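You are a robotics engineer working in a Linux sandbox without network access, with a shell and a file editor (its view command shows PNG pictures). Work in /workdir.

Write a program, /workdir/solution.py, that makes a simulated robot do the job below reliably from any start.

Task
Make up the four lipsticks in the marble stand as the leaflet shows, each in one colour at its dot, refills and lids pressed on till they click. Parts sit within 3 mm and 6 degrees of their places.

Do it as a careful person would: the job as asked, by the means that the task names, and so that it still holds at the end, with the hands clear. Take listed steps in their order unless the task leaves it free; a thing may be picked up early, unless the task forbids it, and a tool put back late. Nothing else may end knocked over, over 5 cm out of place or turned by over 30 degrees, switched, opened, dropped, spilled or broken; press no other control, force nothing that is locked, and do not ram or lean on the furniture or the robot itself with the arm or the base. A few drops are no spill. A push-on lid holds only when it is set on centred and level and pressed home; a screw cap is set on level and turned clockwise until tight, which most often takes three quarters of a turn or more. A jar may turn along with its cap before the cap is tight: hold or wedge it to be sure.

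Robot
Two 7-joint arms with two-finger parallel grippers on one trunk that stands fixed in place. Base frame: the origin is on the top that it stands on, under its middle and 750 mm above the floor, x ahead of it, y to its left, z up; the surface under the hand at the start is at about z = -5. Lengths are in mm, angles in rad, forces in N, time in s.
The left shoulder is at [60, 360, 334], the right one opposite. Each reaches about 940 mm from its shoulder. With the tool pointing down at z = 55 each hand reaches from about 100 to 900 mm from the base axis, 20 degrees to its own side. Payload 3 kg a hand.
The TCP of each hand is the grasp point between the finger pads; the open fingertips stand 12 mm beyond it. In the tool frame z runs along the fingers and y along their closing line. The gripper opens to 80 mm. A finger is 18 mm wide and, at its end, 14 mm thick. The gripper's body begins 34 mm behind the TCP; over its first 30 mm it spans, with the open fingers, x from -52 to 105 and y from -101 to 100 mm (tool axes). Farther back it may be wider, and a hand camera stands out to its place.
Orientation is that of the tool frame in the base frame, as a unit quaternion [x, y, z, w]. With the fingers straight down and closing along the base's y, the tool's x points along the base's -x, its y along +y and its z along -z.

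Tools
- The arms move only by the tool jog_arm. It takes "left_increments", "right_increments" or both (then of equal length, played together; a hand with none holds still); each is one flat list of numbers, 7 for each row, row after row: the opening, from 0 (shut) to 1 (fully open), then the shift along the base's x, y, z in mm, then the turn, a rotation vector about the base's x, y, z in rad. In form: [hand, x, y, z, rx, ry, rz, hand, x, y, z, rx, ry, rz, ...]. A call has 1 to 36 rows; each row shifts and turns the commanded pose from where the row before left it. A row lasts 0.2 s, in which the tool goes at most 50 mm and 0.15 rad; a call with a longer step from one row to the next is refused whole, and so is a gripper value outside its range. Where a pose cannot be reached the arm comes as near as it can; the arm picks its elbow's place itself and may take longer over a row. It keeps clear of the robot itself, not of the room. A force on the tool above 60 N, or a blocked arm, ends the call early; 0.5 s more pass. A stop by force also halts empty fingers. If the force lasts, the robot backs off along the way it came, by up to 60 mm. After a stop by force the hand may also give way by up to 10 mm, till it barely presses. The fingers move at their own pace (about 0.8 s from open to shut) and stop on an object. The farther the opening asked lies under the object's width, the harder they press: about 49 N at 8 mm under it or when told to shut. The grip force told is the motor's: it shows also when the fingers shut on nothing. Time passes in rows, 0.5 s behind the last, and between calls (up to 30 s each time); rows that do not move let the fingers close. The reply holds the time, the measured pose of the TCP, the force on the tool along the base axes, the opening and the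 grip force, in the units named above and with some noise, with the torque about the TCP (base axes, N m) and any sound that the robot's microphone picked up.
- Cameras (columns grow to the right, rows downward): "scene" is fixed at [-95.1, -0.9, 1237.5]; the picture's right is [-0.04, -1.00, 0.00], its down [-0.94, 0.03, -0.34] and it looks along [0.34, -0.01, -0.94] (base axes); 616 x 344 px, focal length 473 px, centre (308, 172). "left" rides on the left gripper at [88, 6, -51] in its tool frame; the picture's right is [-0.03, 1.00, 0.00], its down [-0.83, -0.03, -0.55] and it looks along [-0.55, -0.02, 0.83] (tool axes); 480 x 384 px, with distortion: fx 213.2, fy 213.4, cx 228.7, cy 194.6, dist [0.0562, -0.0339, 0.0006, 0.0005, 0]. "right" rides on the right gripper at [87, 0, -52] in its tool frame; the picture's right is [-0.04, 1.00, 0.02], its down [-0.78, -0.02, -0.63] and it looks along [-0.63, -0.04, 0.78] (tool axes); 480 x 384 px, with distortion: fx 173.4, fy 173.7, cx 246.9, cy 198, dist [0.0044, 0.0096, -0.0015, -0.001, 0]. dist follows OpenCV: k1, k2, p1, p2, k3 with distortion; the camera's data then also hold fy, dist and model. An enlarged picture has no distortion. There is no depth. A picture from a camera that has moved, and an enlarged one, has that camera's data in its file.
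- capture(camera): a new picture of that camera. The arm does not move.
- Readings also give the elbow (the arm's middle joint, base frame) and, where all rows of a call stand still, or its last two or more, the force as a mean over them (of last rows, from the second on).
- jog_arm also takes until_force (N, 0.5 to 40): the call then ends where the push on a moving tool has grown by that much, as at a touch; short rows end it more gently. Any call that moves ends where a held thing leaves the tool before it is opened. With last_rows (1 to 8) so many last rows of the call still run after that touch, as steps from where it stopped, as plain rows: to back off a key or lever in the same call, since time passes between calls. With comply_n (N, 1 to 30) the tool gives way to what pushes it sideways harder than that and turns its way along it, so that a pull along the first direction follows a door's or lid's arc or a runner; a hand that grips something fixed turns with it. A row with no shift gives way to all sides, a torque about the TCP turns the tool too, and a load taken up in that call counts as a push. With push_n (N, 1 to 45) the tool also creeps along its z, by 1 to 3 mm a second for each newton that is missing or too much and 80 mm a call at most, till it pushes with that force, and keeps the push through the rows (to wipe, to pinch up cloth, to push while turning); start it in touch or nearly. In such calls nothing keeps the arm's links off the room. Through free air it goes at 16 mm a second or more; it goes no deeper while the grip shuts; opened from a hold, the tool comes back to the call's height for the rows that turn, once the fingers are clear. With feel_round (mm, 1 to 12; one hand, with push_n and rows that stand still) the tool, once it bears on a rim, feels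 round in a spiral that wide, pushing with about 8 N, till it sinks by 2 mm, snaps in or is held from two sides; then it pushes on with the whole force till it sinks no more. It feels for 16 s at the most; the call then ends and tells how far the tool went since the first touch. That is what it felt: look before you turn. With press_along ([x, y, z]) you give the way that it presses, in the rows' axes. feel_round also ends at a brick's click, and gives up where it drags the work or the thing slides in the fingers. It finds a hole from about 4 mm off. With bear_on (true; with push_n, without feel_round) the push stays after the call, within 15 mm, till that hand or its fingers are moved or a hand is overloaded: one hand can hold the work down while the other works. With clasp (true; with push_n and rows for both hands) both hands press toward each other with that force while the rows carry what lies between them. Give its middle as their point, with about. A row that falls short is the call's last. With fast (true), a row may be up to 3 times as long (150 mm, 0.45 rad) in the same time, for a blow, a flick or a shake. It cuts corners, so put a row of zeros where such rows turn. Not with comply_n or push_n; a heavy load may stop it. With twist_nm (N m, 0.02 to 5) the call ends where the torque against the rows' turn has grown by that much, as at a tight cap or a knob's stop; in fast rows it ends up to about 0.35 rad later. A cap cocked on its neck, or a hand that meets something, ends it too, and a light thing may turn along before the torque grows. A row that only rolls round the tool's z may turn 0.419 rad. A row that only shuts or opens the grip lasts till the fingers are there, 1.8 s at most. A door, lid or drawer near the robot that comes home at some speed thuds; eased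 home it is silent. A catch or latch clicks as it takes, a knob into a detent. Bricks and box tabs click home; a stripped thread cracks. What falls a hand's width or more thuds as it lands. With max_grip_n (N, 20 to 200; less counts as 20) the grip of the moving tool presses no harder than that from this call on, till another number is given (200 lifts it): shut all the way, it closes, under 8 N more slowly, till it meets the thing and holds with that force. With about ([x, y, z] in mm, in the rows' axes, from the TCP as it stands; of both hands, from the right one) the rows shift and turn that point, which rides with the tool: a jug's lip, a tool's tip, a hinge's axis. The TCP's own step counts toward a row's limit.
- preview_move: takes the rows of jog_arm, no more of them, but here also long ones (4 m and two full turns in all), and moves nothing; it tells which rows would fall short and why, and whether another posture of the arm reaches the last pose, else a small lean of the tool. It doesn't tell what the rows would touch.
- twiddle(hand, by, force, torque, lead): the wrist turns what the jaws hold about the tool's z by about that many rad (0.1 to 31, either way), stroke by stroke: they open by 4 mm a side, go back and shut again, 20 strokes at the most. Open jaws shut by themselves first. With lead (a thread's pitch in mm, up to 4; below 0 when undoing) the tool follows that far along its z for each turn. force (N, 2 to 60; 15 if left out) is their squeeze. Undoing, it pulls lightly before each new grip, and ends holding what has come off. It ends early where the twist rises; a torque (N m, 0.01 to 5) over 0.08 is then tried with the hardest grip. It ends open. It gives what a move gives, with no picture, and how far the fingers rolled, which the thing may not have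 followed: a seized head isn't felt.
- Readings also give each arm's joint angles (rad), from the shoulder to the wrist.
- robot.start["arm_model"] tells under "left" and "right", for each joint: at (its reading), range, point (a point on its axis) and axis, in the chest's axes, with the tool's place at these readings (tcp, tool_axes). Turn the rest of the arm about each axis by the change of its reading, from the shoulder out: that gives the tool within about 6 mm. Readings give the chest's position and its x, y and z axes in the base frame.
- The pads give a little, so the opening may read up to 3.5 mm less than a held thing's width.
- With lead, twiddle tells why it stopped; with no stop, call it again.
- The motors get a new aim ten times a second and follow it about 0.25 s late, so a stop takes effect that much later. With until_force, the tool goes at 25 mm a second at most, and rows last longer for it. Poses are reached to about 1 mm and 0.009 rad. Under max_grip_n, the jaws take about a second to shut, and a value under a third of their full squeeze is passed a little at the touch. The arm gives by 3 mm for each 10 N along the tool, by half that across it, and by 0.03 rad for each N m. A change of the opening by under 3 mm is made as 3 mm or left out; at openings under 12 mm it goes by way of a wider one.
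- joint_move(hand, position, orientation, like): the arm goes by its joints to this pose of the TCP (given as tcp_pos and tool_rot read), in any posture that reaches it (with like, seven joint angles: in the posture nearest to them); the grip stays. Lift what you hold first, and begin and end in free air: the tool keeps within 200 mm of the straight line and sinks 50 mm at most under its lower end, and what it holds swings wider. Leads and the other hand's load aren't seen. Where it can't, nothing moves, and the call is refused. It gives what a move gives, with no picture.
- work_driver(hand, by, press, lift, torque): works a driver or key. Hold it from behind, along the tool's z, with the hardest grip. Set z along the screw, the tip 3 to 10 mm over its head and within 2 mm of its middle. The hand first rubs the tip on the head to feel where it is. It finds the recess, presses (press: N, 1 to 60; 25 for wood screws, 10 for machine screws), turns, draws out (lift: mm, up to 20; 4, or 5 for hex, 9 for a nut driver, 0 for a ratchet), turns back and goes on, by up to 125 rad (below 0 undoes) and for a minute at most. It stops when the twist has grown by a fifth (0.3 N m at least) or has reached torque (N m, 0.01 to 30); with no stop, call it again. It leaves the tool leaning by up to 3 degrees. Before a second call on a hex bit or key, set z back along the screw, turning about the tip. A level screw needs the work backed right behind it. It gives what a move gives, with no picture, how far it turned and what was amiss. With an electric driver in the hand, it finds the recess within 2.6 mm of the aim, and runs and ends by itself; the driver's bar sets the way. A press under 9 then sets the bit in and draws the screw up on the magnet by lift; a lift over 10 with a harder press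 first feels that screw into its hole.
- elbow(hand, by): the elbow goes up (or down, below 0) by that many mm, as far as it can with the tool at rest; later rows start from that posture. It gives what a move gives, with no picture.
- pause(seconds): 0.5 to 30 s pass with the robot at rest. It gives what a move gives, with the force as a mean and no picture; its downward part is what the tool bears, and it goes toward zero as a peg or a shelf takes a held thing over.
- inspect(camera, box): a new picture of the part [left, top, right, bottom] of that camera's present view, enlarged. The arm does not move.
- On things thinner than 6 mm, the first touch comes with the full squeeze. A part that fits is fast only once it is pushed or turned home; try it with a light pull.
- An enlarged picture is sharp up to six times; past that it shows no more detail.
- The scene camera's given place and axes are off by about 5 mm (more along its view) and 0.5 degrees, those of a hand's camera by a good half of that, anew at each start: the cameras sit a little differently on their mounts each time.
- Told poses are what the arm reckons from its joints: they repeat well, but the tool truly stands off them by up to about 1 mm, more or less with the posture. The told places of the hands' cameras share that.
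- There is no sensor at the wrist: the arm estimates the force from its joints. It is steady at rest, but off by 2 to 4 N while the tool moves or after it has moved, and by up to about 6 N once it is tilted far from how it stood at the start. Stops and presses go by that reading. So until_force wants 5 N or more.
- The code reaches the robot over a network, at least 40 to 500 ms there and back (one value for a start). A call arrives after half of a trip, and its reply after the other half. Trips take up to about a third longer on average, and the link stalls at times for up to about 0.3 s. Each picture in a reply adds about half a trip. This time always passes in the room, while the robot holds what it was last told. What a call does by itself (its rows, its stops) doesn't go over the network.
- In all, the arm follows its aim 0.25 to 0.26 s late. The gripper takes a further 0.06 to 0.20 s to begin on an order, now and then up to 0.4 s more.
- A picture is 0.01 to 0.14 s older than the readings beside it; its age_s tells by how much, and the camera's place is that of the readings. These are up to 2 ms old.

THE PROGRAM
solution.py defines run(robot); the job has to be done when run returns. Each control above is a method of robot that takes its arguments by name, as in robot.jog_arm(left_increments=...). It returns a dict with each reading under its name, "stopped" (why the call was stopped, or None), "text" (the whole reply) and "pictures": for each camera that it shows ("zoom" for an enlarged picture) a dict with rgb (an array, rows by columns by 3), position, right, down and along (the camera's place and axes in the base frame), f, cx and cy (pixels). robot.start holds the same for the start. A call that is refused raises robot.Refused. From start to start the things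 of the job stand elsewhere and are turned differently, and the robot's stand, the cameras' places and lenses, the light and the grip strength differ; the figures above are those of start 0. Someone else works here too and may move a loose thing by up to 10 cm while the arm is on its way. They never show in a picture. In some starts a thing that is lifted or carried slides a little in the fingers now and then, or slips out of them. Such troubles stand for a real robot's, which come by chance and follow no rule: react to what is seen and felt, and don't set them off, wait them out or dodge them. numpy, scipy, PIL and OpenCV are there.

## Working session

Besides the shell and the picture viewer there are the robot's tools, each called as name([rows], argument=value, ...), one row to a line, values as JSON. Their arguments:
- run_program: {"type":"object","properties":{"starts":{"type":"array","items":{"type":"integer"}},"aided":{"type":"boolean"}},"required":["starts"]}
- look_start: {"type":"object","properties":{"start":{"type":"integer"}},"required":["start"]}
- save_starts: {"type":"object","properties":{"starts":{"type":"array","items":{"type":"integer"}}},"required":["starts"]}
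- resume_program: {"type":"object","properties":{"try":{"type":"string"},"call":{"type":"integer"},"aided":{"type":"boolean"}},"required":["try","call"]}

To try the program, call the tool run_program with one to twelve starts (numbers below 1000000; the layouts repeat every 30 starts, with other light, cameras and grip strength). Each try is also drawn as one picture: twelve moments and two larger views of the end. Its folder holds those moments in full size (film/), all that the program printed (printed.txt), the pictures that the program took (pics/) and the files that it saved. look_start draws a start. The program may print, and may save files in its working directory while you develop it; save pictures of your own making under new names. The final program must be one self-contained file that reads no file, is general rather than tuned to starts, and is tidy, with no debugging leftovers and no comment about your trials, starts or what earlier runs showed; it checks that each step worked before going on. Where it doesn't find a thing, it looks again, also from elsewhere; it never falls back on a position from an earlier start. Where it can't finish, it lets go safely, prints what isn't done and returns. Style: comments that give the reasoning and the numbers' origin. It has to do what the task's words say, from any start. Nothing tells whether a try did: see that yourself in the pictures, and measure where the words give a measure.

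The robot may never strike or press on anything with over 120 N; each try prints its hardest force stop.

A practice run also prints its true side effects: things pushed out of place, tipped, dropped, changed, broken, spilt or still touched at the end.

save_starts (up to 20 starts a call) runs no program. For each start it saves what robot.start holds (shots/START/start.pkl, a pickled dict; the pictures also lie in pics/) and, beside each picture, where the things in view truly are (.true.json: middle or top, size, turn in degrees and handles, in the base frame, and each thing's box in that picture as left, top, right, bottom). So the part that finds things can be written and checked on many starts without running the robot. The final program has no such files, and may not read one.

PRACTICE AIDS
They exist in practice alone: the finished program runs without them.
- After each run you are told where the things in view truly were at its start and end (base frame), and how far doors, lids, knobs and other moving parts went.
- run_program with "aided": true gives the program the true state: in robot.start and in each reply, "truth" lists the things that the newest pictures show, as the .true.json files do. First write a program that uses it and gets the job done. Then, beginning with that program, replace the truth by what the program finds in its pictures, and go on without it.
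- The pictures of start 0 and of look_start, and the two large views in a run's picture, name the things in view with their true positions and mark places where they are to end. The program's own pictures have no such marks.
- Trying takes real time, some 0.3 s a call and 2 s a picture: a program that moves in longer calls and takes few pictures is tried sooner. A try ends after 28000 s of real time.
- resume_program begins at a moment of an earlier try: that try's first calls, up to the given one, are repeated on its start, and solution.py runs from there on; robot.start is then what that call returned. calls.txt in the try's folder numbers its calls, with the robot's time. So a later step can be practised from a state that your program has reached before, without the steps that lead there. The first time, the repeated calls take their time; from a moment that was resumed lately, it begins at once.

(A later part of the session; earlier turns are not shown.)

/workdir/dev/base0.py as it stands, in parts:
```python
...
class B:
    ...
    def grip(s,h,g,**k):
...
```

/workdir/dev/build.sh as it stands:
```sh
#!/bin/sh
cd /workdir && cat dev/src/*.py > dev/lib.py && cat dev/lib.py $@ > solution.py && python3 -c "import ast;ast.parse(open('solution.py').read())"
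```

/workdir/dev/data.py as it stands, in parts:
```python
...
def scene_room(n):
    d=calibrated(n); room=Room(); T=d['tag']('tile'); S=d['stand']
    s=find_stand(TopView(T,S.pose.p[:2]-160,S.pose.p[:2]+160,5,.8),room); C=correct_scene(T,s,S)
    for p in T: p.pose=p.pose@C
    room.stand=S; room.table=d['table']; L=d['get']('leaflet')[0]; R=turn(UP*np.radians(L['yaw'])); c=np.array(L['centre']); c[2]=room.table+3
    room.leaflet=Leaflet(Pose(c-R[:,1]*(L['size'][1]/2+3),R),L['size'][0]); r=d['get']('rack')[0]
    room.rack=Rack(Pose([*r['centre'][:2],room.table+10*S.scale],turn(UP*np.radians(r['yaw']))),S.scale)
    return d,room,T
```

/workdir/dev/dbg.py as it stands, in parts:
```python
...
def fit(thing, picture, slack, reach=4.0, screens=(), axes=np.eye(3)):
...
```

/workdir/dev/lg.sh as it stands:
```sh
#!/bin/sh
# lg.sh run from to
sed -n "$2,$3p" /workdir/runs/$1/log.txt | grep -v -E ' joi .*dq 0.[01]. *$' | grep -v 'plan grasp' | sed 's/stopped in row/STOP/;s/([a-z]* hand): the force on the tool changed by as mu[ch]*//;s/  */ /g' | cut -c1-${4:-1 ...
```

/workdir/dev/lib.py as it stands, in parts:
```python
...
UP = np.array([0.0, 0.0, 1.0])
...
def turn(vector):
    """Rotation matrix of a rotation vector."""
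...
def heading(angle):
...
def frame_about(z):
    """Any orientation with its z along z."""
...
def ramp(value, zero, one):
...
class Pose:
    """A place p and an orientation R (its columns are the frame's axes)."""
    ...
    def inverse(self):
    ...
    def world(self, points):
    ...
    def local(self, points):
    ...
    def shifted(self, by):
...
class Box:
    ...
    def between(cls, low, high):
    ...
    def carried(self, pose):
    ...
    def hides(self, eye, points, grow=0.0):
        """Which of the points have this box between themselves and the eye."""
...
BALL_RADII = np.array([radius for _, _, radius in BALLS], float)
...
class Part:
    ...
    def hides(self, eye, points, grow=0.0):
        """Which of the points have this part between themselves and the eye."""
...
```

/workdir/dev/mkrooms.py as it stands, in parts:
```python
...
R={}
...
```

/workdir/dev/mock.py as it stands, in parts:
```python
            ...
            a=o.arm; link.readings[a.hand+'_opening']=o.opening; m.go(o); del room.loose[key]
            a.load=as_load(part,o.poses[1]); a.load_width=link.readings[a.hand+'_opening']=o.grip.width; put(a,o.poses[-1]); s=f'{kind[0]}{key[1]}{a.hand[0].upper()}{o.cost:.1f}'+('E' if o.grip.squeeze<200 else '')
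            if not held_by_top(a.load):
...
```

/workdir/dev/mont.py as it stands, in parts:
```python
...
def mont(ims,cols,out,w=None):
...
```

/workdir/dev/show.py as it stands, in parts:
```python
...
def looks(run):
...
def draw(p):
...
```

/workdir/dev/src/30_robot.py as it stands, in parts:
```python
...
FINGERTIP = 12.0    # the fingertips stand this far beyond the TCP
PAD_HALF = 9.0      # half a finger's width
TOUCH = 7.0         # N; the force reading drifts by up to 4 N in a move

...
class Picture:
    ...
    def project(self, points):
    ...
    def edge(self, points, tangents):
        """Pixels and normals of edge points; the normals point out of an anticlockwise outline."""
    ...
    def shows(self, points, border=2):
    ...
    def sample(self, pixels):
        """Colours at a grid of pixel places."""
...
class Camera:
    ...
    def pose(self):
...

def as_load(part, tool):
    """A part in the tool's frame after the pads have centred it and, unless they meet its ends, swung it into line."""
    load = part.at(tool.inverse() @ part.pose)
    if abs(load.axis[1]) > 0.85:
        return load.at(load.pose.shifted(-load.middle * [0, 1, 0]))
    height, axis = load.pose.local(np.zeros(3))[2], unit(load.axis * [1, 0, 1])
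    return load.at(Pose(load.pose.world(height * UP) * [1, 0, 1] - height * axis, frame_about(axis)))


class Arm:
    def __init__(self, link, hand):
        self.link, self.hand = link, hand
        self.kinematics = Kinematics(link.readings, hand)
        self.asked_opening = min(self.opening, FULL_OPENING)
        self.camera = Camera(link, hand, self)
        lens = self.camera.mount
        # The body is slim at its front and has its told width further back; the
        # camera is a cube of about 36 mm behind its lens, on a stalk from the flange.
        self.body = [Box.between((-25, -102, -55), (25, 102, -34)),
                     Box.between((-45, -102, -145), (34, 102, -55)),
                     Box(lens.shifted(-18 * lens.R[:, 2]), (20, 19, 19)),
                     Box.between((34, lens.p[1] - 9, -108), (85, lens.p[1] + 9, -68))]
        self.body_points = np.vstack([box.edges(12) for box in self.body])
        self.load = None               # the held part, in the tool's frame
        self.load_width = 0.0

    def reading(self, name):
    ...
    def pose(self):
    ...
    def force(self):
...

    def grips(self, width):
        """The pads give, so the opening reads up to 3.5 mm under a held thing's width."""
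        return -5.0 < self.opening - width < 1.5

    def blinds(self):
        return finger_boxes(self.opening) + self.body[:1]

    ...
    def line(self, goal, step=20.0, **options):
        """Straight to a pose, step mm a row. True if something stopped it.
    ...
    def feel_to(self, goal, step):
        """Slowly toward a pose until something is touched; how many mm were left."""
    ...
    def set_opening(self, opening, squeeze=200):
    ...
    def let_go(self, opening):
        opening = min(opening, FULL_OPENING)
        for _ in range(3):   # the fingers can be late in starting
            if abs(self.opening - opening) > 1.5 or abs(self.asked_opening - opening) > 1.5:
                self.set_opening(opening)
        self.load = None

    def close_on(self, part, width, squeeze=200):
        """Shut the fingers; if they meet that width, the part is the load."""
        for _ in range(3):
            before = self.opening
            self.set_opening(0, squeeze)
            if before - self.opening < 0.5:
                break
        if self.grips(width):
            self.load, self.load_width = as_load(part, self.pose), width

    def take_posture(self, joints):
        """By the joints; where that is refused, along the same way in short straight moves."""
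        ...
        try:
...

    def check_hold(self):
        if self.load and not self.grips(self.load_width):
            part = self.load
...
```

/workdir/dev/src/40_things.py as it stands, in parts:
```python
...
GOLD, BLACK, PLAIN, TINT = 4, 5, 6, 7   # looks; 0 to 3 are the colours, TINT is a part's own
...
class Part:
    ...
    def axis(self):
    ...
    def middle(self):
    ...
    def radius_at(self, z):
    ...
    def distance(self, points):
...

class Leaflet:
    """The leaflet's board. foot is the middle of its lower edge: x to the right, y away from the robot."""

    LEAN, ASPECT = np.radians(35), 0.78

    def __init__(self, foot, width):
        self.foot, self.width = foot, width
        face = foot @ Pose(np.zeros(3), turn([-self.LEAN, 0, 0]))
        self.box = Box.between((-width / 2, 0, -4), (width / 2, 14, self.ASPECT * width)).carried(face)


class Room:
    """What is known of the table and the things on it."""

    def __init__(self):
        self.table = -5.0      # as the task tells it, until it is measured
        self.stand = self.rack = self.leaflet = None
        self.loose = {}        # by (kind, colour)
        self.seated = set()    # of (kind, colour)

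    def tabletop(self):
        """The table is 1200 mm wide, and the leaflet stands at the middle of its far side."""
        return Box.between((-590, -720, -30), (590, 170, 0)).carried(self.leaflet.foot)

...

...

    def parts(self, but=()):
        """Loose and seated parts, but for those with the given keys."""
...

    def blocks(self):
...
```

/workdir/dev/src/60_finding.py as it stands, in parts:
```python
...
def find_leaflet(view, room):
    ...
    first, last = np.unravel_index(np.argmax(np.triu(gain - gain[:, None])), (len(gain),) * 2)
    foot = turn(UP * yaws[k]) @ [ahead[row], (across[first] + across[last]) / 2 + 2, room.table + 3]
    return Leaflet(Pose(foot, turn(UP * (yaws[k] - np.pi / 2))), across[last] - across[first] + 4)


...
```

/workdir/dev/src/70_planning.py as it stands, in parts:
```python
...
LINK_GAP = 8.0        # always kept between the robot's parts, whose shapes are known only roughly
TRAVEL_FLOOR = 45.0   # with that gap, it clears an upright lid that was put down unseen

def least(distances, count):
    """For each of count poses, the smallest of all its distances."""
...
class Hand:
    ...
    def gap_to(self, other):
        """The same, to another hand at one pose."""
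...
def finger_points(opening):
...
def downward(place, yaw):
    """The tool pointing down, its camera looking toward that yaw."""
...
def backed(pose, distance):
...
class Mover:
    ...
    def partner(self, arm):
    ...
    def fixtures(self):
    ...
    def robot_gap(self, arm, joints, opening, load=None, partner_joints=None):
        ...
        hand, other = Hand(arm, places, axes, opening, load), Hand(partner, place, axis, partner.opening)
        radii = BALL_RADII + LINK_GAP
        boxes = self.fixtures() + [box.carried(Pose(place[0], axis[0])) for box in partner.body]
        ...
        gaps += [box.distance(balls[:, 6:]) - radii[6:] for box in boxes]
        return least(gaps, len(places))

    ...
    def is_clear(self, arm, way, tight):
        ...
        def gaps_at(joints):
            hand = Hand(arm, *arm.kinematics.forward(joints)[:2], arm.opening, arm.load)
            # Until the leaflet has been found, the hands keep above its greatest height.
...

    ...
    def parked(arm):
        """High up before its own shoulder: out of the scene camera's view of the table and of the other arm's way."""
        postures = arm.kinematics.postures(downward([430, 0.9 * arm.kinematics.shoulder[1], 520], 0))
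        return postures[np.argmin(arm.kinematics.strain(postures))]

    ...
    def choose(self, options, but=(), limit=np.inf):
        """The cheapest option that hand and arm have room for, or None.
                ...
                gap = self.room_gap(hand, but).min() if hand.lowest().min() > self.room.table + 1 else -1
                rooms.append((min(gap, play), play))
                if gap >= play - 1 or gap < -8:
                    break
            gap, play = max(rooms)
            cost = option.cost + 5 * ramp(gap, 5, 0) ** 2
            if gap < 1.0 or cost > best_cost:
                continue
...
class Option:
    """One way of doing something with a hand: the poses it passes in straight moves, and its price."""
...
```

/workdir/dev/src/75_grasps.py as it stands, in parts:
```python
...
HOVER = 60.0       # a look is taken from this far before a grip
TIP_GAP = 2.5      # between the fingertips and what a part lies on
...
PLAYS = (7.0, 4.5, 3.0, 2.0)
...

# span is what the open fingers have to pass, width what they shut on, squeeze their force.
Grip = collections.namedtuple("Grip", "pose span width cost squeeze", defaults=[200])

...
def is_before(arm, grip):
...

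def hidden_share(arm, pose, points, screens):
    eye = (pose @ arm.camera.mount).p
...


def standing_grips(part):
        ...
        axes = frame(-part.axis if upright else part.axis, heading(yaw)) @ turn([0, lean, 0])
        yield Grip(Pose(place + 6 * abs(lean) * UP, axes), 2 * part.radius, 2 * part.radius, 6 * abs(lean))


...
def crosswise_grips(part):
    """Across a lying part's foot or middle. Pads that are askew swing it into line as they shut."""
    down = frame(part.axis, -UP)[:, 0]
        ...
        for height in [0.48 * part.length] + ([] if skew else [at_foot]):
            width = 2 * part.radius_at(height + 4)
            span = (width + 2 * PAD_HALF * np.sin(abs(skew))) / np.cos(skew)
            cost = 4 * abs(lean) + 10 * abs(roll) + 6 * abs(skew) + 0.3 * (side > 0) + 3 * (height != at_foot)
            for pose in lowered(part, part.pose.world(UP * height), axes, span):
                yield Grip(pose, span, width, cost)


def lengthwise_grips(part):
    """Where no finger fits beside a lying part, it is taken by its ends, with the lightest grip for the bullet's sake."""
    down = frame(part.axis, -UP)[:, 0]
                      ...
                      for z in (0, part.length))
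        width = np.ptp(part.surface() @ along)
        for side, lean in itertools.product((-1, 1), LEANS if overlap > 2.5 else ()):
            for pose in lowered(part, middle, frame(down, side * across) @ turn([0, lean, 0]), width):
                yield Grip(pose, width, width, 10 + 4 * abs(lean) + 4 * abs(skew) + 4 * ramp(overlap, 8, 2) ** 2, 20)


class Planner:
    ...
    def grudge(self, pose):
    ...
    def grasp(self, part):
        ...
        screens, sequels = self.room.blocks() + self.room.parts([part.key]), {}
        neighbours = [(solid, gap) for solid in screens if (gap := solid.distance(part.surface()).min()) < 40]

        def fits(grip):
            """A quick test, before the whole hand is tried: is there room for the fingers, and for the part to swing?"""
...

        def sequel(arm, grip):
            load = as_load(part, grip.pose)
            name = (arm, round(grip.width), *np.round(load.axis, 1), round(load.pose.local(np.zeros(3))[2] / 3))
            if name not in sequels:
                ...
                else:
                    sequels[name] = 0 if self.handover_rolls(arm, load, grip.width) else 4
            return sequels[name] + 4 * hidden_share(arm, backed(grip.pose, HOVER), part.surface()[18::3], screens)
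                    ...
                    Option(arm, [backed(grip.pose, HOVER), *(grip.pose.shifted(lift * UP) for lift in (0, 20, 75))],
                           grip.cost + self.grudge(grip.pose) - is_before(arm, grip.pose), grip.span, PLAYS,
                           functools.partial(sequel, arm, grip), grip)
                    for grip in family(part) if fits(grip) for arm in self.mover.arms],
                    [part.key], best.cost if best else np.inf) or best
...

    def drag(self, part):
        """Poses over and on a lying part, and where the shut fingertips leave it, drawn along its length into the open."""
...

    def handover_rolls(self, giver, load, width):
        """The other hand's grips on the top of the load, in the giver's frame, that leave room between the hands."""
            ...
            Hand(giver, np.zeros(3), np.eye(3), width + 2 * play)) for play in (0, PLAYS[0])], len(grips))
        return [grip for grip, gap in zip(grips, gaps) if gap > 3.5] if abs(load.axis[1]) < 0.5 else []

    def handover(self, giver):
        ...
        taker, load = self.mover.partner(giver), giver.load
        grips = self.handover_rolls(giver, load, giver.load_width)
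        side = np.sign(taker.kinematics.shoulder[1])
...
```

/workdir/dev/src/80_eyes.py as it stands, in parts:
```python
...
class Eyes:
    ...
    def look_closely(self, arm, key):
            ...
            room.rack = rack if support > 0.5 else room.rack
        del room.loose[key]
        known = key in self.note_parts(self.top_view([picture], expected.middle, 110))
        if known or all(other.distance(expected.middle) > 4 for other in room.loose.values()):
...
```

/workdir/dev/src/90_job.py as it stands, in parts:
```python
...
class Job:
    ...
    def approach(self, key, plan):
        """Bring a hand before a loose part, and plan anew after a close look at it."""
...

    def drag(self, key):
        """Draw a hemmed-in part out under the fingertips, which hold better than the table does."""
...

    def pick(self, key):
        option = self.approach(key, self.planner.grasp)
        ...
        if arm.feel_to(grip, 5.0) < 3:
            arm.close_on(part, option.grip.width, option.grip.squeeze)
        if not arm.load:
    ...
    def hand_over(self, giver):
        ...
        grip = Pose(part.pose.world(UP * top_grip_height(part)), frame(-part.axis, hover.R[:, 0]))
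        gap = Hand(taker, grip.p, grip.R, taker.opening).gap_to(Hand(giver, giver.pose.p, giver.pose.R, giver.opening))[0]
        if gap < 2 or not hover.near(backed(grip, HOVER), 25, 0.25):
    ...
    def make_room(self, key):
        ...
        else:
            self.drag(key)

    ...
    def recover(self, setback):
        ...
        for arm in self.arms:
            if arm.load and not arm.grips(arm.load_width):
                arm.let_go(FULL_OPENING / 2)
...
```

```bash
cd /workdir; python3 dev/sum.py 016 | cut -c1-170; n=$(grep -n 'RECOVER' runs/016_start18/log.txt | head -1 | cut -d: -f1); dev/lg.sh 016_start18 $((n-12)) $((n+45))
```

```text
== 016_start18 725
248 PUT_DOWN left
330 PUT_DOWN right
395 MAKE_ROOM ('refill', 0)
396 DRAG ('refill', 0)
416 MAKE_ROOM ('refill', 0)
417 DRAG ('refill', 0)
453 RECOVER the right hand did not get hold of the red refill
468 RECOVER the right hand did not get hold of the red refill
483 RECOVER the right hand did not get hold of the red refill
498 RECOVER the right hand did not get hold of the red refill
513 RECOVER the right hand did not get hold of the red refill
528 RECOVER the right hand did not get hold of the red refill
543 RECOVER the right hand did not get hold of the red refill
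558 RECOVER the right hand did not get hold of the red refill
573 RECOVER the right hand did not get hold of the red refill
== 016_start22 887
377 MAKE_ROOM ('refill', 1)
378 DRAG ('refill', 1)
392    #266 533s jog r [ 504.2 -155.7   28.8] F [-0.3  0.1  0.2] o 2.7  stopped in row 13 (right hand): the force on the tool passed its limit
403 MAKE_ROOM ('refill', 1)
404 DRAG ('refill', 1)
451 RECOVER the right hand did not get hold of the orange refill
474 RECOVER the left hand did not get hold of the orange refill
493 RECOVER the left hand did not get hold of the orange refill
524 RECOVER the right hand did not get hold of the orange refill
542 RECOVER the right hand did not get hold of the orange refill
569 PUT_DOWN right
779 PUT_DOWN right
== 016_start5 710
40  look_round (170, -120)
270 PUT_DOWN left
562 PUT_DOWN left
608    #388 685s joi r [352.2  34.7 197. ] F [ 1.2 -0.3 -0.9] o 22.6  dq 0.28 
640    #411 REFUSED joint_move was refused: it found no way there; nothing moved
642    #413 720s jog l [ 441.2 -195.1  242.3] F [ 0.1  0.3 -0.5] o 37.1   left hand out of reach, approached as far as the arm can: row 2 (row 2: the arm would meet the o
643    #414 720s jog l [ 441.4 -195.   242.4] F [ 0.   0.2 -0.5] o 37.1   left hand out of reach, approached as far as the arm can: row 1 (row 1: the arm would meet the o
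644 RECOVER the left arm was held up on its way
685    #438 759s joi r [ 404.4 -105.4  146.4] F [ 0.6 -1.  -1. ] o 22.6  dq 0.45 
== 016_start9 856
40  look_round (170, 120)
259 PUT_DOWN left
338 PUT_DOWN right
417 MAKE_ROOM ('refill', 0)
418 DRAG ('refill', 0)
436 MAKE_ROOM ('refill', 0)
437 DRAG ('refill', 0)
462  look_round [512.3 183.4   5. ]
467 RECOVER the red refill is not where it was
471 MAKE_ROOM ('refill', 0)
472 DRAG ('refill', 0)
497  look_round [503.9 205.5   4.9]
502 RECOVER the red refill is not where it was
522 PUT_DOWN left
607    #370 616s joi l [ 431.5 -108.2  107.7] F [0.5 0.7 2.6] o 0.0  dq 0.80 stopped (left hand): the held thing left the tool; the commanded pose 
609 RECOVER the orange lid has slipped out of the left hand
610  survey
 fit pic47 red refill sup 0.93 d [ 0.1 0. -0. ] rot [-0.2 0.1 -0.2]
 look_closely right ('refill', 0)
 fit pic48 Rack sup 0.77 d [0.1 0.3 0. ] rot [ 0. 0. -0.]
 note_parts 
 red refill [509 -60 0] [-0.4 -0.9 0. ]
 fit pic48 red refill sup 0.91 d [-0. -0.1 -0. ] rot [-0.1 0. 0.1]
 #293 492s jog r [506.7 -60.7 47.8] F [-1.1 -0.8 -0.2] o 58.2 
 #294 494s jog r [508.3 -58.9 13.3] F [-2.5 0.4 1.4] o 58.2 STOP 9 
 #295 496s jog r [506.7 -61.1 65.3] F [-0.9 -0.6 -0.8] o 58.2 
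RECOVER the right hand did not get hold of the red refill
 #296 497s jog r [506.5 -61.5 111.5] F [-0.5 0.7 -1.3] o 58.2 
PICK ('refill', 0)
 look_closely right ('refill', 0)
 fit pic49 Rack sup 0.73 d [ 0. -0.1 0. ] rot [ 0. 0. -0.]
 note_parts 
 red refill [509 -60 0] [-0.4 -0.9 0. ]
 fit pic49 red refill sup 0.90 d [ 0. -0.1 -0. ] rot [-0.1 0. 0. ]
 #299 500s jog r [507.7 -60. 48.6] F [-0.9 0.7 -0.3] o 58.2 
 #300 503s jog r [507.3 -60.6 14.1] F [-0.8 -0.5 -0.3] o 58.2 STOP 9 
 #301 504s jog r [507.2 -61. 65.7] F [-0.9 -1.2 -1.1] o 58.2 
RECOVER the right hand did not get hold of the red refill
 #302 505s jog r [507.6 -60. 111.3] F [-1. -0.7 -1.1] o 58.2 
PICK ('refill', 0)
 look_closely right ('refill', 0)
 fit pic50 Rack sup 0.80 d [-0.1 -0.2 0. ] rot [0. 0. 0.]
 note_parts 
 red refill [509 -61 0] [-0.4 -0.9 0. ]
 fit pic50 red refill sup 0.95 d [ 0. -0.1 -0. ] rot [-0.1 0. 0.2]
 #305 509s jog r [507.4 -60. 47.7] F [-0.7 -1.2 0.3] o 58.2 
 #306 512s jog r [506.8 -60.6 11.5] F [-3.1 -0.8 -0.8] o 58.2 STOP 9 
 #307 513s jog r [507.3 -60.7 66. ] F [-0.7 -1. -0.7] o 58.2 
RECOVER the right hand did not get hold of the red refill
 #308 514s jog r [507.8 -60.9 110.7] F [ 0.5 0.9 -0.7] o 58.2 
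PICK ('refill', 0)
 look_closely right ('refill', 0)
 fit pic51 Rack sup 0.75 d [0.1 0. 0. ] rot [0. 0. 0.]
 note_parts 
 red refill [509 -61 0] [-0.4 -0.9 0. ]
 fit pic51 red refill sup 0.92 d [-0. -0.1 -0. ] rot [-0.1 0. 0. ]
 #311 518s jog r [507.6 -60.8 47.4] F [-0.6 0. -1.6] o 58.2 
 #312 520s jog r [507.9 -59.7 14.6] F [-2. -0.4 0.3] o 58.2 STOP 9 
 #313 521s jog r [506.9 -60.8 66. ] F [-0.5 -0.5 -1.4] o 58.2 
RECOVER the right hand did not get hold of the red refill
```

```bash
cd /workdir && dev/lg.sh 016_start18 396 436 | grep -v -E 'Rack|note_parts'; echo; dev/lg.sh 016_start22 378 451 170| grep -v -E 'Rack|note_parts'; cd dev; python3 - <<'EOF'
from show import *
ims=[]
for run,ids in (('016_start18',(45,48)),('016_start22',(47,51))):
  P=looks(run)
  for i in ids:
    p=P[i]; im=draw(p); F=p.room.leaflet.foot
    for q in p.project(F.world([[x,0,0] for x in range(-200,200,4)])): cv2.circle(im,tuple(np.int32(q).tolist()),1,(0,0,255),-1)
    ims.append(im)
mont(ims,4,'a.png',1800)
EOF
```

```text
DRAG ('refill', 0)
 plan drag red refill -> right cost 10.2 w 0.0 o 3.0 z [-0. -0. -1.] x [-1. 0. 0.] 1.1s
 look_closely right ('refill', 0)
 red refill [513 -29 0] [-0.4 -0.9 0. ]
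 fit pic45 red refill sup 0.90 d [-0. -0. -0.] rot [-0.1 0. -0.3]
 plan drag red refill -> right cost 8.8 w 0.0 o 3.0 z [-0. -0. -1.] x [-1. 0. 0.] 1.1s
 #273 455s jog r [510.2 -26.7 80.4] F [-0.5 0. 0.5] o 3.2 
 #274 456s jog r [511. -27.3 62.1] F [-1.1 0.3 1.1] o 3.2 
 #275 460s jog r [511.2 -27.3 20.5] F [-1. -0.2 0.7] o 3.2 STOP 16 
 #276 461s jog r [511. -27.2 20.4] F [-1.3 -1.9 5.2] o 3.5 
 #277 463s jog r [509.7 -52.6 20.3] F [0.9 3.6 3.3] o 3.7 
 #278 465s jog r [508.8 -55. 78.5] F [-1.2 -1.6 -0.4] o 3.2 
PICK ('refill', 0)
MAKE_ROOM ('refill', 0)
DRAG ('refill', 0)
 plan drag red refill -> right cost 8.8 w 0.0 o 3.0 z [-0. -0. -1.] x [-1. 0. 0.] 3.3s
 #279 470s jog r [509. -54.9 78.4] F [-1.3 -1.7 0. ] o 26.2 
 look_closely right ('refill', 0)
 red refill [510 -45 0] [-0.4 -0.9 0. ]
 fit pic46 red refill sup 0.89 d [ 0. 0. -0.] rot [-0.1 0. -0.2]
 plan drag red refill -> right cost 8.9 w 0.0 o 3.0 z [-0. -0. -1.] x [-1. 0. 0.] 0.8s
 #282 474s jog r [509.4 -54.3 80.4] F [-1.9 -1. -0.4] o 2.5 
 #283 475s jog r [508.9 -42.7 61.3] F [-1. -1.5 -0.2] o 2.5 
 #284 479s jog r [508.9 -42.8 20.3] F [-0.6 -1.4 -1.2] o 2.5 STOP 16 
 #285 480s jog r [509. -42.8 20.3] F [-2.4 -2.5 3.5] o 2.5 
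 #286 481s jog r [507.7 -68.1 20.3] F [-0.5 1.4 4.6] o 3.0 
 #287 484s jog r [507.3 -69.5 78.4] F [-0.8 -1.2 -1.8] o 2.5 
PICK ('refill', 0)
 #288 485s jog r [507.3 -69.5 78.2] F [-0.8 -1.1 -1.9] o 58.2 

DRAG ('refill', 1)
 plan drag orange refill -> right cost 4.8 w 0.0 o 3.0 z [-0. -0. -1.] x [-1. -0.3 0. ] 3.6s
 #259 515s jog r [ 352.8 -178.7 121.8] F [-2.1 -0.1 -1.5] o 25.5 
 look_closely right ('refill', 1)
 orange refill [513 -98 8] [0.1 1. 0. ]
 fit pic45 orange refill sup 0.97 d [ 0. 0.1 -0. ] rot [-0.1 0. -0. ]
 plan drag orange refill -> right cost 3.6 w 0.0 o 3.0 z [-0. -0. -1.] x [-1. -0.3 0. ] 2.7s
 #262 523s jog r [513.7 -99.2 89.1] F [-1.3 0.7 -0.5] o 2.7 
 #263 524s jog r [514.9 -98.8 70.7] F [-1.8 -0.3 -0.7] o 2.7 
 #264 528s jog r [514.7 -98.4 28.9] F [-1.5 -0.6 -1.1] o 2.7 STOP 16 
 #265 530s jog r [515.1 -98.4 28.9] F [-3.1 -1.2 3.8] o 2.7 
 #266 533s jog r [ 504.2 -155.7 28.8] F [-0.3 0.1 0.2] o 2.7 STOP 13 (right hand): the force on the tool passed its limit
 #267 536s jog r [ 504. -155.5 89.3] F [-1. 0. -1.5] o 2.7 
PICK ('refill', 1)
 #268 538s jog r [ 504.2 -155.2 89.4] F [-1.1 -0.2 -1.7] o 45.6 
 look_closely right ('refill', 1)
 orange refill [ 510 -126 8] [0. 1. 0.]
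 fit pic46 orange refill sup 0.92 d [-0. 0. 0.] rot [ 0. -0. -0.]
MAKE_ROOM ('refill', 1)
DRAG ('refill', 1)
 plan drag orange refill -> right cost 5.2 w 0.0 o 3.0 z [-0. -0. -1.] x [-0.9 -0.5 0. ] 4.1s
 #271 548s jog r [ 490. -189.8 73.1] F [-0.9 1.2 -0.4] o 25.5 
 look_closely right ('refill', 1)
 orange refill [ 509 -126 8] [0. 1. 0.]
 fit pic47 orange refill sup 0.91 d [-0. -0. -0.] rot [-0.1 0. 0.1]
 plan drag orange refill -> right cost 4.4 w 0.0 o 3.0 z [-0. -0. -1.] x [-0.9 -0.5 0. ] 3.7s
 #274 558s jog r [ 512. -127.3 89. ] F [-0.9 -0.4 -1.1] o 3.0 
 #275 559s jog r [ 511.7 -128. 70.9] F [-2.2 0.1 -0.6] o 3.0 
 #276 563s jog r [ 512.1 -127.7 29.1] F [-1.8 0.5 0.1] o 3.0 STOP 16 
 #277 565s jog r [ 512.1 -127.6 29. ] F [-0.9 -0.3 4.7] o 3.0 
 #278 566s jog r [ 500.9 -150.9 29.2] F [-0.4 4.6 4. ] o 3.4 
 #279 569s jog r [ 500.4 -153.2 87.1] F [-1.8 0.2 -2.2] o 3.0 
PICK ('refill', 1)
 #280 571s jog r [ 500.4 -153. 86.8] F [-1.8 0.2 -2.3] o 45.6 
 look_closely right ('refill', 1)
 orange refill [ 509 -142 8] [0. 1. 0.]
 fit pic48 orange refill sup 0.91 d [-0. -0. 0.] rot [ 0. -0. -0.2]
 #283 579s jog r [ 482.9 -175.4 70.3] F [-1.2 1.7 -1. ] o 45.6 
 #284 580s jog r [ 482.9 -175.4 70.3] F [-1.2 1.7 -1. ] o 45.6 
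 #285 582s jog r [ 482.9 -175.4 70.3] F [-1.2 1.6 -0.9] o 45.6 
 look_closely right ('refill', 1)
 orange refill [ 509 -142 8] [0. 1. 0.]
 fit pic49 orange refill sup 0.90 d [-0. 0.1 0. ] rot [ 0.1 -0. -0.1]
 #288 586s jog r [ 489.5 -163.2 70.6] F [-1.6 -0.4 -2.1] o 45.6 
 #289 588s jog r [ 489.5 -163.2 70.6] F [-1.6 -0.5 -2.1] o 45.6 
 #290 589s jog r [ 489.5 -163.2 70.6] F [-1.6 -0.4 -2.1] o 45.6 
 #291 590s jog r [ 489.5 -163.2 70.6] F [-1.6 -0.4 -2. ] o 45.6 
 #292 592s jog r [ 489.5 -163.2 70.6] F [-1.7 -0.4 -2. ] o 45.6 
 #293 593s jog r [ 489.5 -163.2 70.6] F [-1.7 -0.4 -2.1] o 45.6 
 #294 594s jog r [ 493.7 -158.2 53.4] F [-3.3 0.9 -0.6] o 45.6 
 #295 597s jog r [ 506.3 -145.2 15.9] F [-1.3 0.2 -1.4] o 45.6 
 #296 599s jog r [ 506.3 -145.2 16.3] F [-0.7 0.3 -1.1] o 25.8 
 #297 600s jog r [ 506.3 -145.3 16.3] F [-0.7 0.3 -1.1] o 25.8 
 #298 602s jog r [ 506.3 -145.2 16.2] F [-0.5 0.1 -1.7] o 46.7 
 #299 603s jog r [ 489.1 -163.9 70.2] F [-0.7 1. -2.5] o 46.7 
RECOVER the right hand did not get hold of the orange refill
```

View /workdir/dev/a.png

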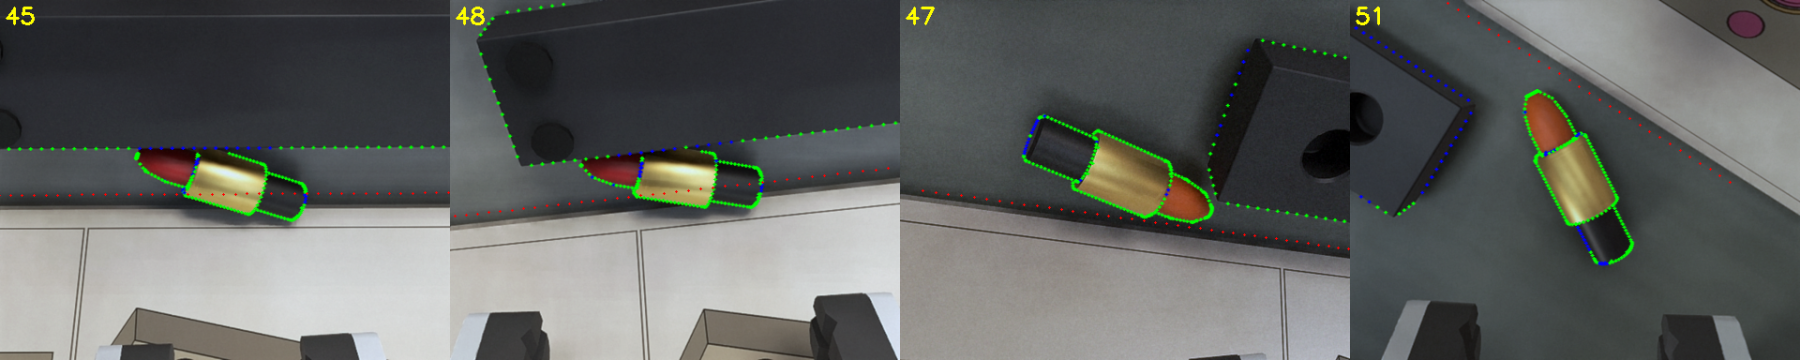

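```bash
cd /workdir && for n in 474 493 524 542 569; do sed -n "$((n-14)),$((n))p" runs/016_start22/log.txt | grep 'plan grasp' | tail -1 | cut -c1-130; dev/lg.sh 016_start22 $((n-5)) $((n-3)); done; sed -n 632,643p runs/016_start5/log.txt | cut -c1-230; cd dev; cat > t12.py <<'EOF'
from show import *
for run in ('016_start22','016_start9','016_start18'):
  P=looks(run); A=[];b=[]
  for p in P:
    if p.cam=='scene' or p.room.leaflet is None or p.number<19: continue
    F=p.room.leaflet.foot; xs=np.arange(-170,170,2.); ok=p.shows(F.world([[x,-8,0] for x in xs]))&p.shows(F.world([[x,14,0] for x in xs]))&~p.room.rack.box.hides(p.pose.p,F.world([[x,-3,0] for x in xs]))
    ok&=np.linalg.norm(F.world([[x,0,0] for x in xs])-p.pose.p,axis=1)<230
    if ok.sum()<25: continue
    ys=np.arange(-8,14,.25); g=np.median(p.sample(p.project(F.world([[[x,y,0] for y in ys] for x in xs[ok]]))).max(-1),axis=0)
    y=ys[np.argmax(np.gradient(g))]; e=F.local(p.pose.p); A.append([1,(y-e[1])/e[2]]); b.append(y)
  A=np.array(A); print(run,len(b),np.linalg.lstsq(A,np.array(b),rcond=None)[0],np.c_[A[:,1],b][np.argsort(A[:,1])][::2].T)
EOF
python3 t12.py
```

```text
  plan grasp orange refill -> left cost 11.6 w 31.8 o 40.8 z [ 0.3  0.3 -0.9] x [0.6 0.7 0.4] 0.2s
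 #309 625s jog l [ 506.2 -144.5 15.3] F [0.1 1.2 0.2] o 40.7 
 #310 627s jog l [ 506.3 -145.7 15.4] F [0.3 0.5 0. ] o 25.5 
 #311 628s jog l [ 506.3 -145.7 15.4] F [0.2 0.5 0. ] o 25.5 
  plan grasp orange refill -> left cost 15.3 w 31.8 o 45.8 z [ 0.3  0.3 -0.9] x [0.7 0.6 0.4] 0.8s
 #319 643s jog l [ 505.1 -146. 15.8] F [-0.2 0.3 0.6] o 45.6 
 #320 645s jog l [ 505.6 -145.6 15.9] F [-0.7 0.6 1.2] o 25.5 
 #321 646s jog l [ 505.6 -145.6 15.9] F [-0.7 0.5 1.3] o 25.5 
  plan grasp orange refill -> right cost 13.0 w 31.8 o 40.8 z [ 0.2  0.1 -1. ] x [-0.7 -0.7 -0.2] 0.4s
 #336 680s jog r [ 506.5 -144.5 14.8] F [-0.4 1.8 0.4] o 41.0 
 #337 681s jog r [ 506.8 -144.7 14.8] F [-1.1 1.3 -0.8] o 25.8 
 #338 683s jog r [ 506.8 -144.7 14.8] F [-1.1 1.3 -0.8] o 25.8 
  plan grasp orange refill -> right cost 15.2 w 31.8 o 40.8 z [ 0.2  0.1 -1. ] x [-0.7 -0.7 -0.2] 1.1s
 #345 698s jog r [ 506.6 -145.4 14.2] F [-1.5 1.4 -0.9] o 41.0 
 #346 700s jog r [ 506.6 -145.4 14.5] F [-0.9 0.3 -0.7] o 25.8 
 #347 701s jog r [ 506.6 -145.4 14.5] F [-0.9 0.1 -0.7] o 25.8 
 #363 731s jog r [ 499.1 -140.5 16. ] F [-2.2 -0.3 1.7] o 59.3 
 #364 733s jog r [ 498.8 -140.6 35.2] F [-2.1 0.2 0.2] o 59.3 
 #365 734s jog r [ 499.9 -139.5 91.1] F [-1. -0.4 -1.3] o 59.3 
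  plan grasp purple lid -> left cost 0.6 w 22.8 o 36.8 z [ 0.  0. -1.] x [0.4 0.9 0. ] 0.1s
   #404 707s jog l [429.7 323.9 519.9] F [ 0.9 -2.3 -0.6] o 37.1  
   #405 708s joi r [ 480.8 -130.   336.4] F [ 1.6  1.1 -0.5] o 32.4  dq 0.05 
   #406 711s joi r [ 430.7 -323.2  519.2] F [0.4 0.7 0.7] o 32.4  dq 0.01 
   #407 713s joi l [493.  138.8 455.1] F [ 0.4 -0.1 -0.4] o 37.1  dq 0.00 
   #408 714s joi l [549.2 199.4 449.9] F [-0.2 -0.2  0.5] o 37.1  dq 0.03 
   #409 715s joi l [530.7  30.1 361.8] F [-0.1 -2.   1.7] o 37.1  dq 0.01 
   #410 717s joi l [ 449.6 -111.9  248.1] F [ 0.1 -2.4  0.8] o 37.1  dq 0.00 
   #411 REFUSED joint_move was refused: it found no way there; nothing moved
   #412 718s jog l [ 444.4 -175.7  243.3] F [ 0.9 -1.6  1.1] o 37.1  
   #413 720s jog l [ 441.2 -195.1  242.3] F [ 0.1  0.3 -0.5] o 37.1   left hand out of reach, approached as far as the arm can: row 2 (row 2: the arm would meet the other arm; short by 21.0 mm and 0.052 rad)
   #414 720s jog l [ 441.4 -195.   242.4] F [ 0.   0.2 -0.5] o 37.1   left hand out of reach, approached as far as the arm can: row 1 (row 1: the arm would meet the other arm; short by 26.0 mm and 0.07 rad)
016_start22 13 [5.27 0.91] [[-0.    0.07  0.86  1.36  1.39  1.83  1.97]
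 [ 3.25  7.25 13.75  5.5   6.    6.    7.25]]
016_start9 7 [11.05 -0.78] [[ 0.76  0.8   0.97  1.24]
 [ 5.75 13.75 11.75  7.  ]]
016_start18 13 [4.17 2.29] [[0.77 0.87 0.88 0.88 0.88 0.88 1.44]
 [5.5  6.25 6.25 6.   6.25 6.75 7.25]]
```

```bash
cd /workdir/dev
python3 - <<'EOF'
s=open('src/30_robot.py').read()
old=s[s.index("def as_load"):s.index("class Arm:")]
s=s.replace(old,'''def as_load(part, tool):
    """A part in the tool's frame after the pads have centred it and, unless it is far askew, swung it into line."""
    load = part.at(tool.inverse() @ part.pose)
    if abs(load.axis[1]) > 0.15:
        return load.at(load.pose.shifted(-load.middle * [0, 1, 0]))
    return load.at(Pose(load.pose.p * [1, 0, 1], frame_about(load.axis * [1, 0, 1])))


''')
old=s[s.index("    def grips(self, width):"):s.index("    def blinds")]
s=s.replace(old,'')
old=s[s.index("    def close_on("):s.index("    def take_posture")]
s=s.replace(old,'''    def close_on(self, part, span, squeeze=200):
        """Shut the fingers; if they meet something no wider than the span, the part is the load."""
        for _ in range(3):
            before = self.opening
            self.set_opening(0, squeeze)
            if before - self.opening < 0.5:
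                break
        if THINNEST < self.opening < span + 2:
            self.load = as_load(part, self.pose)

''')
s=s.replace("if self.load and not self.grips(self.load_width):","if self.load and self.opening < THINNEST:")
s=s.replace("        self.load_width = 0.0\n","")
s=s.replace("TOUCH = 7.0 ","THINNEST = 7.0      # a refill's stem is 12 mm or more, and the pads give by up to 3.5\nTOUCH = 7.0 ")
s=s.replace("if abs(self.opening - opening) > 1.5 or abs(self.asked_opening - opening) > 1.5:","if abs(self.opening - opening) > 2 or abs(self.asked_opening - opening) > 2:")
open('src/30_robot.py','w').write(s)

s=open('src/40_things.py').read()
old=s[s.index("class Leaflet:"):s.index("class Room:")]
s=s.replace(old,'''class Leaflet:
    """The leaflet's board. Its frame is in the middle of its lower edge, x to the right, y away from the robot."""

    LEAN, ASPECT = np.radians(35), 0.78

    def __init__(self, pose, width):
        self.pose, self.width, self.middle = pose, width, pose.p
        face = pose @ Pose(np.zeros(3), turn([-self.LEAN, 0, 0]))
        self.box = Box.between((-width / 2, 0, 0), (width / 2, 14, self.ASPECT * width)).carried(face)

    def at(self, pose):
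        return Leaflet(pose, self.width)

    def outline(self, picture):
        """The lower edge, white over its own shadow."""
        points = np.outer(np.arange(20 - self.width / 2, self.width / 2 - 20, 2), [1, 0, 0])
        normals = picture.edge(self.pose.world(points), -self.pose.R[:, 0])[1]
        return points, normals, np.tile([BLACK, PLAIN], (len(points), 1))


''')
s=s.replace("self.leaflet.foot","self.leaflet.pose")
open('src/40_things.py','w').write(s)

s=open('src/60_finding.py').read()
s=s.replace("room.leaflet.foot","room.leaflet.pose")
s=s.replace("    foot = turn(UP * yaws[k]) @ [ahead[row], (across[first] + across[last]) / 2 + 2, room.table + 3]\n","    # The line is that of the shadow, 4 mm before the board's edge, which is 4 mm off the table.\n    foot = turn(UP * yaws[k]) @ [ahead[row] + 4, (across[first] + across[last]) / 2 + 2, room.table + 4]\n")
open('src/60_finding.py','w').write(s)

s=open('src/70_planning.py').read()
old=s[s.index("        radii = BALL_RADII + LINK_GAP"):s.index("        return least(gaps, len(places))")]
s=s.replace(old,'''        radii, wide = BALL_RADII + LINK_GAP, BALL_RADII + ARM_GAP
        gaps = [hand.gap_to(other), hand.gap([], others, wide), hand.gap([], balls[:, :7], radii[:7]),
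                np.linalg.norm(balls[:, :, None] - others, axis=-1) - wide[:, None] - BALL_RADII,
                np.linalg.norm(balls[:, 11:, None] - balls[:, None, :5], axis=-1) - radii[11:, None] - BALL_RADII[:5],
                balls[:, 6:, 2] - radii[6:] - self.room.table - TRAVEL_FLOOR]
        gaps += [box.distance(balls[:, 6:]) - radii[6:] for box in self.fixtures()]
        gaps += [box.carried(Pose(place[0], axis[0])).distance(balls) - wide for box in partner.body]
''')
s=s.replace("TRAVEL_FLOOR = 45.0 ","ARM_GAP = 28.0        # the robot's own check keeps about this much between the two arms' links\nTRAVEL_FLOOR = 45.0 ")
s=s.replace("downward([430, 0.9 * arm.kinematics.shoulder[1], 520], 0)","downward([400, 0.9 * arm.kinematics.shoulder[1], 620], 0)")
s=s.replace("rooms.append((min(gap, play), play))","rooms.append((gap >= 1, min(gap, play) + 0.2 * play, min(gap, play), play))")
s=s.replace("""            gap, play = max(rooms)
            cost = option.cost + 5 * ramp(gap, 5, 0) ** 2
            if gap < 1.0 or cost > best_cost:""","""            fits, _, gap, play = max(rooms)
            cost = option.cost + 5 * ramp(gap, 5, 0) ** 2
            if not fits or cost > best_cost:""")
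open('src/70_planning.py','w').write(s)

s=open('src/75_grasps.py').read()
s=s.replace('''# span is what the open fingers have to pass, width what they shut on, squeeze their force.
Grip = collections.namedtuple("Grip", "pose span width cost squeeze", defaults=[200])''','''GENTLE = 20.0      # N; the lightest grip, used wherever a pad may touch a bullet

# The span is what the open fingers have to pass, with one of the plays on either side.
Grip = collections.namedtuple("Grip", "pose span cost squeeze plays", defaults=[200, PLAYS])''')
s=s.replace("2 * part.radius, 2 * part.radius, 6 * abs(lean))","2 * part.radius, 6 * abs(lean))")
s=s.replace('''Across a lying part's foot or middle. Pads that are askew swing it into line as they shut.''','''Across a lying part's foot, or, if need be askew, across its middle.''')
s=s.replace('''            width = 2 * part.radius_at(height + 4)
            span = (width + 2 * PAD_HALF * np.sin(abs(skew))) / np.cos(skew)
''','''            span = 2 * (part.radius_at(height + 4) + PAD_HALF * np.sin(abs(skew))) / np.cos(skew)
''')
s=s.replace("yield Grip(pose, span, width, cost)","yield Grip(pose, span, cost, GENTLE if skew else 200)")
s=s.replace("it is taken by its ends, with the lightest grip for the bullet's sake.","it is taken by its ends.")
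s=s.replace("        width = np.ptp(part.surface() @ along)","        span = np.ptp(part.surface() @ along)").replace("turn([0, lean, 0]), width):\n                yield Grip(pose, width, width, 10 + 4 * abs(lean) + 4 * abs(skew) + 4 * ramp(overlap, 8, 2) ** 2, 20)","turn([0, lean, 0]), span):\n                yield Grip(pose, span, 10 + 4 * (abs(lean) + abs(skew) + ramp(overlap, 8, 2) ** 2), GENTLE, PLAYS[:2])")
old=s[s.index("        def fits(grip):"):s.index("        def sequel(arm, grip):")]
s=s.replace(old,'')
s=s.replace("        neighbours = [(solid, gap) for solid in screens if (gap := solid.distance(part.surface()).min()) < 40]\n","        neighbours = [solid for solid in screens if solid.distance(part.middle) < 70]\n")
s=s.replace("round(grip.width)","round(grip.span)").replace("load, grip.width)","load, grip.span)")
s=s.replace("grip.span, PLAYS,\n","grip.span, grip.plays,\n").replace("for grip in family(part) if fits(grip) for arm in self.mover.arms],","for grip in family(part) if fingers_fit(grip.pose, grip.span + 2 * grip.plays[-1], neighbours)\n                    for arm in self.mover.arms],")
s=s.replace('''def hidden_share(''','''def fingers_fit(pose, opening, solids):
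    """A quick test, before the whole hand is tried."""
    return all(solid.distance(pose.world(finger_points(round(opening)))).min() > 0.8 for solid in solids)


def hidden_share(''')
old=s[s.index("    def drag(self, part):"):s.index("    def handover_rolls")]
s=s.replace(old,'''    def nudge(self, part):
        """Poses from above, behind a hemmed-in lying part, and on to where the shut fingers have pushed it."""
        solids, surface, options = self.mover.fixtures() + self.room.parts([part.key]), part.surface(), []
        level = part.middle + (FINGERTIP + TIP_GAP - part.radius) * UP

        def gap(shift):
            return min(solid.distance(surface + shift).min() for solid in solids)

        for yaw, length in itertools.product(np.radians(np.arange(0, 360, 5)), (25, 50, 85, 120)):
            way = heading(yaw)
            if min(gap(step * way) for step in np.arange(length, 0, -12)) < min(gap(0), 2) - 1.5:
                continue
            for aside, quarter in itertools.product((0, 3, -3, 6, -6), range(4)):
                depth = (surface - part.middle) @ way
                start = downward(level + (depth.min() - (PAD_HALF, 15.5)[quarter % 2] - 4) * way + aside * np.cross(UP, way),
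                                 yaw + quarter * np.pi / 2)
                poses = [backed(start, HOVER), *(start.shifted(step * way) for step in np.linspace(0, length + 4, 5))]
                if all(fingers_fit(pose, 3, solids) for pose in poses[1::2]):
                    cost = 8 * ramp(gap(length * way), 30, -2) + length / 100 + 0.2 * abs(aside) + self.grudge(start)
                    options += [Option(arm, poses, cost - is_before(arm, start), plays=(1.5,)) for arm in self.mover.arms]
        return self.mover.choose(options, [part.key]) if abs(part.axis[2]) < 0.3 else None

''')
s=s.replace("giver.load_width","giver.opening").replace("arm.load_width","arm.opening")
s=s.replace("if gap > 3.5] if abs(load.axis[1]) < 0.5 else []","if gap > 3.5] if abs(load.axis[1]) < 0.15 else []")
open('src/75_grasps.py','w').write(s)

s=open('src/90_job.py').read()
old=s[s.index("    def drag(self, key):"):s.index("    def pick(self, key):")]
s=s.replace(old,'''    def nudge(self, key):
        """Push a part, slowly and with no more than a touch, to where there is more room round it."""
        option = self.approach(key, self.planner.nudge)
        part, arm, (_, start, *_, end) = self.room.loose[key], option.arm, option.poses
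        self.planner.spurned.append(start)
        if arm.feel_to(start, 5.0) < 3:
            arm.feel_to(end, 3.0)
            self.room.loose[key] = part.at(part.pose.shifted((arm.pose.p - start.p) * [1, 1, 0]))
        arm.line(backed(arm.pose, HOVER), 10.0)

''')
s=s.replace("self.drag(key)","self.nudge(key)").replace("option.grip.width","option.grip.span").replace("if arm.load and not arm.grips(arm.load_width):","if arm.load and arm.opening < THINNEST:")
open('src/90_job.py','w').write(s)

s=open('src/80_eyes.py').read()
s=s.replace('''        del room.loose[key]
        known''','''        if room.leaflet.box.distance(expected.middle) < 45:
            leaflet, support = fit(room.leaflet, picture, (0, 2, 0, 0, 0, 0.005), 4.0, room.parts() + room.blocks()[:-1],
                                   room.leaflet.pose.R)
            room.leaflet = leaflet if support > 0.6 else room.leaflet
        del room.loose[key]
        known''')
open('src/80_eyes.py','w').write(s)
for f in ('mock.py','dbg.py'):
    s=open(f).read().replace('drag','nudge').replace('o.grip.width','o.grip.span'); open(f,'w').write(s)
s=open('sum.py').read().replace('DRAG','NUDGE'); open('sum.py','w').write(s)
s=open('data.py').read().replace("c[2]=room.table+3\n","c[2]=room.table+4\n").replace("(L['size'][1]/2+3)","(L['size'][1]/2-1)"); open('data.py','w').write(s)
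EOF
python3 mkrooms.py; cat > t13.py <<'EOF'
from show import *
for run in ('016_start22','016_start9','016_start18','016_start5'):
  out=[]
  for p in looks(run)[19:]:
    if p.cam=='scene' or not p.fits or not isinstance(p.fits[0][0],Rack): continue
    r=p.room; L=Leaflet(r.leaflet.foot@Pose([0,4,1],np.eye(3)),r.leaflet.width)
    l,s=fit(L,p,(0,2,0,0,0,.005),4.,r.parts()+r.blocks()[:-1],L.pose.R)
    if s>0: out.append('%.1f/%.2f'%(L.pose.local(l.middle)[1],s))
  print(run,*out)
EOF
python3 t13.py; (timeout 500 python3 mock.py 9 18 2>&1 | grep -v '^ *[~^]*$'| cut -c1-400 | tail -12) > /tmp/a.txt & sleep 2; (timeout 500 python3 mock.py 22 2>&1 | grep -v '^ *[~^]*$'| cut -c1-400 | tail -12); wait; cat /tmp/a.txt
```

```text
016_start22 0.4/1.00 -0.9/0.10 -0.7/1.00 -0.4/0.57 -0.5/0.96 1.2/1.00 -0.5/1.00 -0.7/1.00 0.2/1.00 0.5/1.00 0.4/1.00 -1.1/1.00
016_start9 1.9/1.00 1.2/1.00 3.8/1.00
016_start18 1.7/1.00 1.3/0.95 0.8/0.73 2.0/0.90 1.3/0.87 1.3/0.85 1.2/0.87 1.4/0.84 1.1/0.85 1.4/0.87 1.1/0.87 1.3/0.84 1.8/0.83
016_start5 -0.6/0.42 0.9/1.00 0.4/1.00
22 c1L0.3/0.1 c2R0.5/0.6 c3L0.3/0.1 c0R1.0/1.5 r3R1.5h145/0.2 r2R2.0h144/0.3 r0R14.2E>down r0R0.9h143/0.3 r1R20.0E>down r1R0.1h153/0.3 l3L0.4h143/0.3 l0R0.2h143/0.2 l2L9.9>down l2R0.2h143/0.2 l1L0.3/0.3 moves 164 60s
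9 c1R0.3/0.1 c3L0.7/0.1 c0R1.8/0.2 r3R14.0E>down r3R0.1h142/0.2 r0L14.9E>down r0R0.3h142/1.1 r1L12.5E>down r1L0.1h142/0.2 l1L0.3h143/0.2 l2L0.3h150/0.2 l0R1.3h143/1.1 l3L2.0h146/0.3 moves 135 26s
18 c2R0.3/0.1 c1R0.2/0.2 c0R0.3/0.3 c3L0.3/0.2 r2L0.2h147/0.2 r1L8.5>down r1L0.0h136/0.3 r3R14.0E>down r3L0.7h147/0.3 r0R19.7E>down r0R0.4h147/0.4 l2L0.1h144/0.2 l0L0.3h144/0.2 l3L2.4h148/0.4 l1L0.3/0.2 moves 156 38s
```

```bash
cd /workdir && dev/build.sh dev/dbg.py
```

```text
(no output)
```

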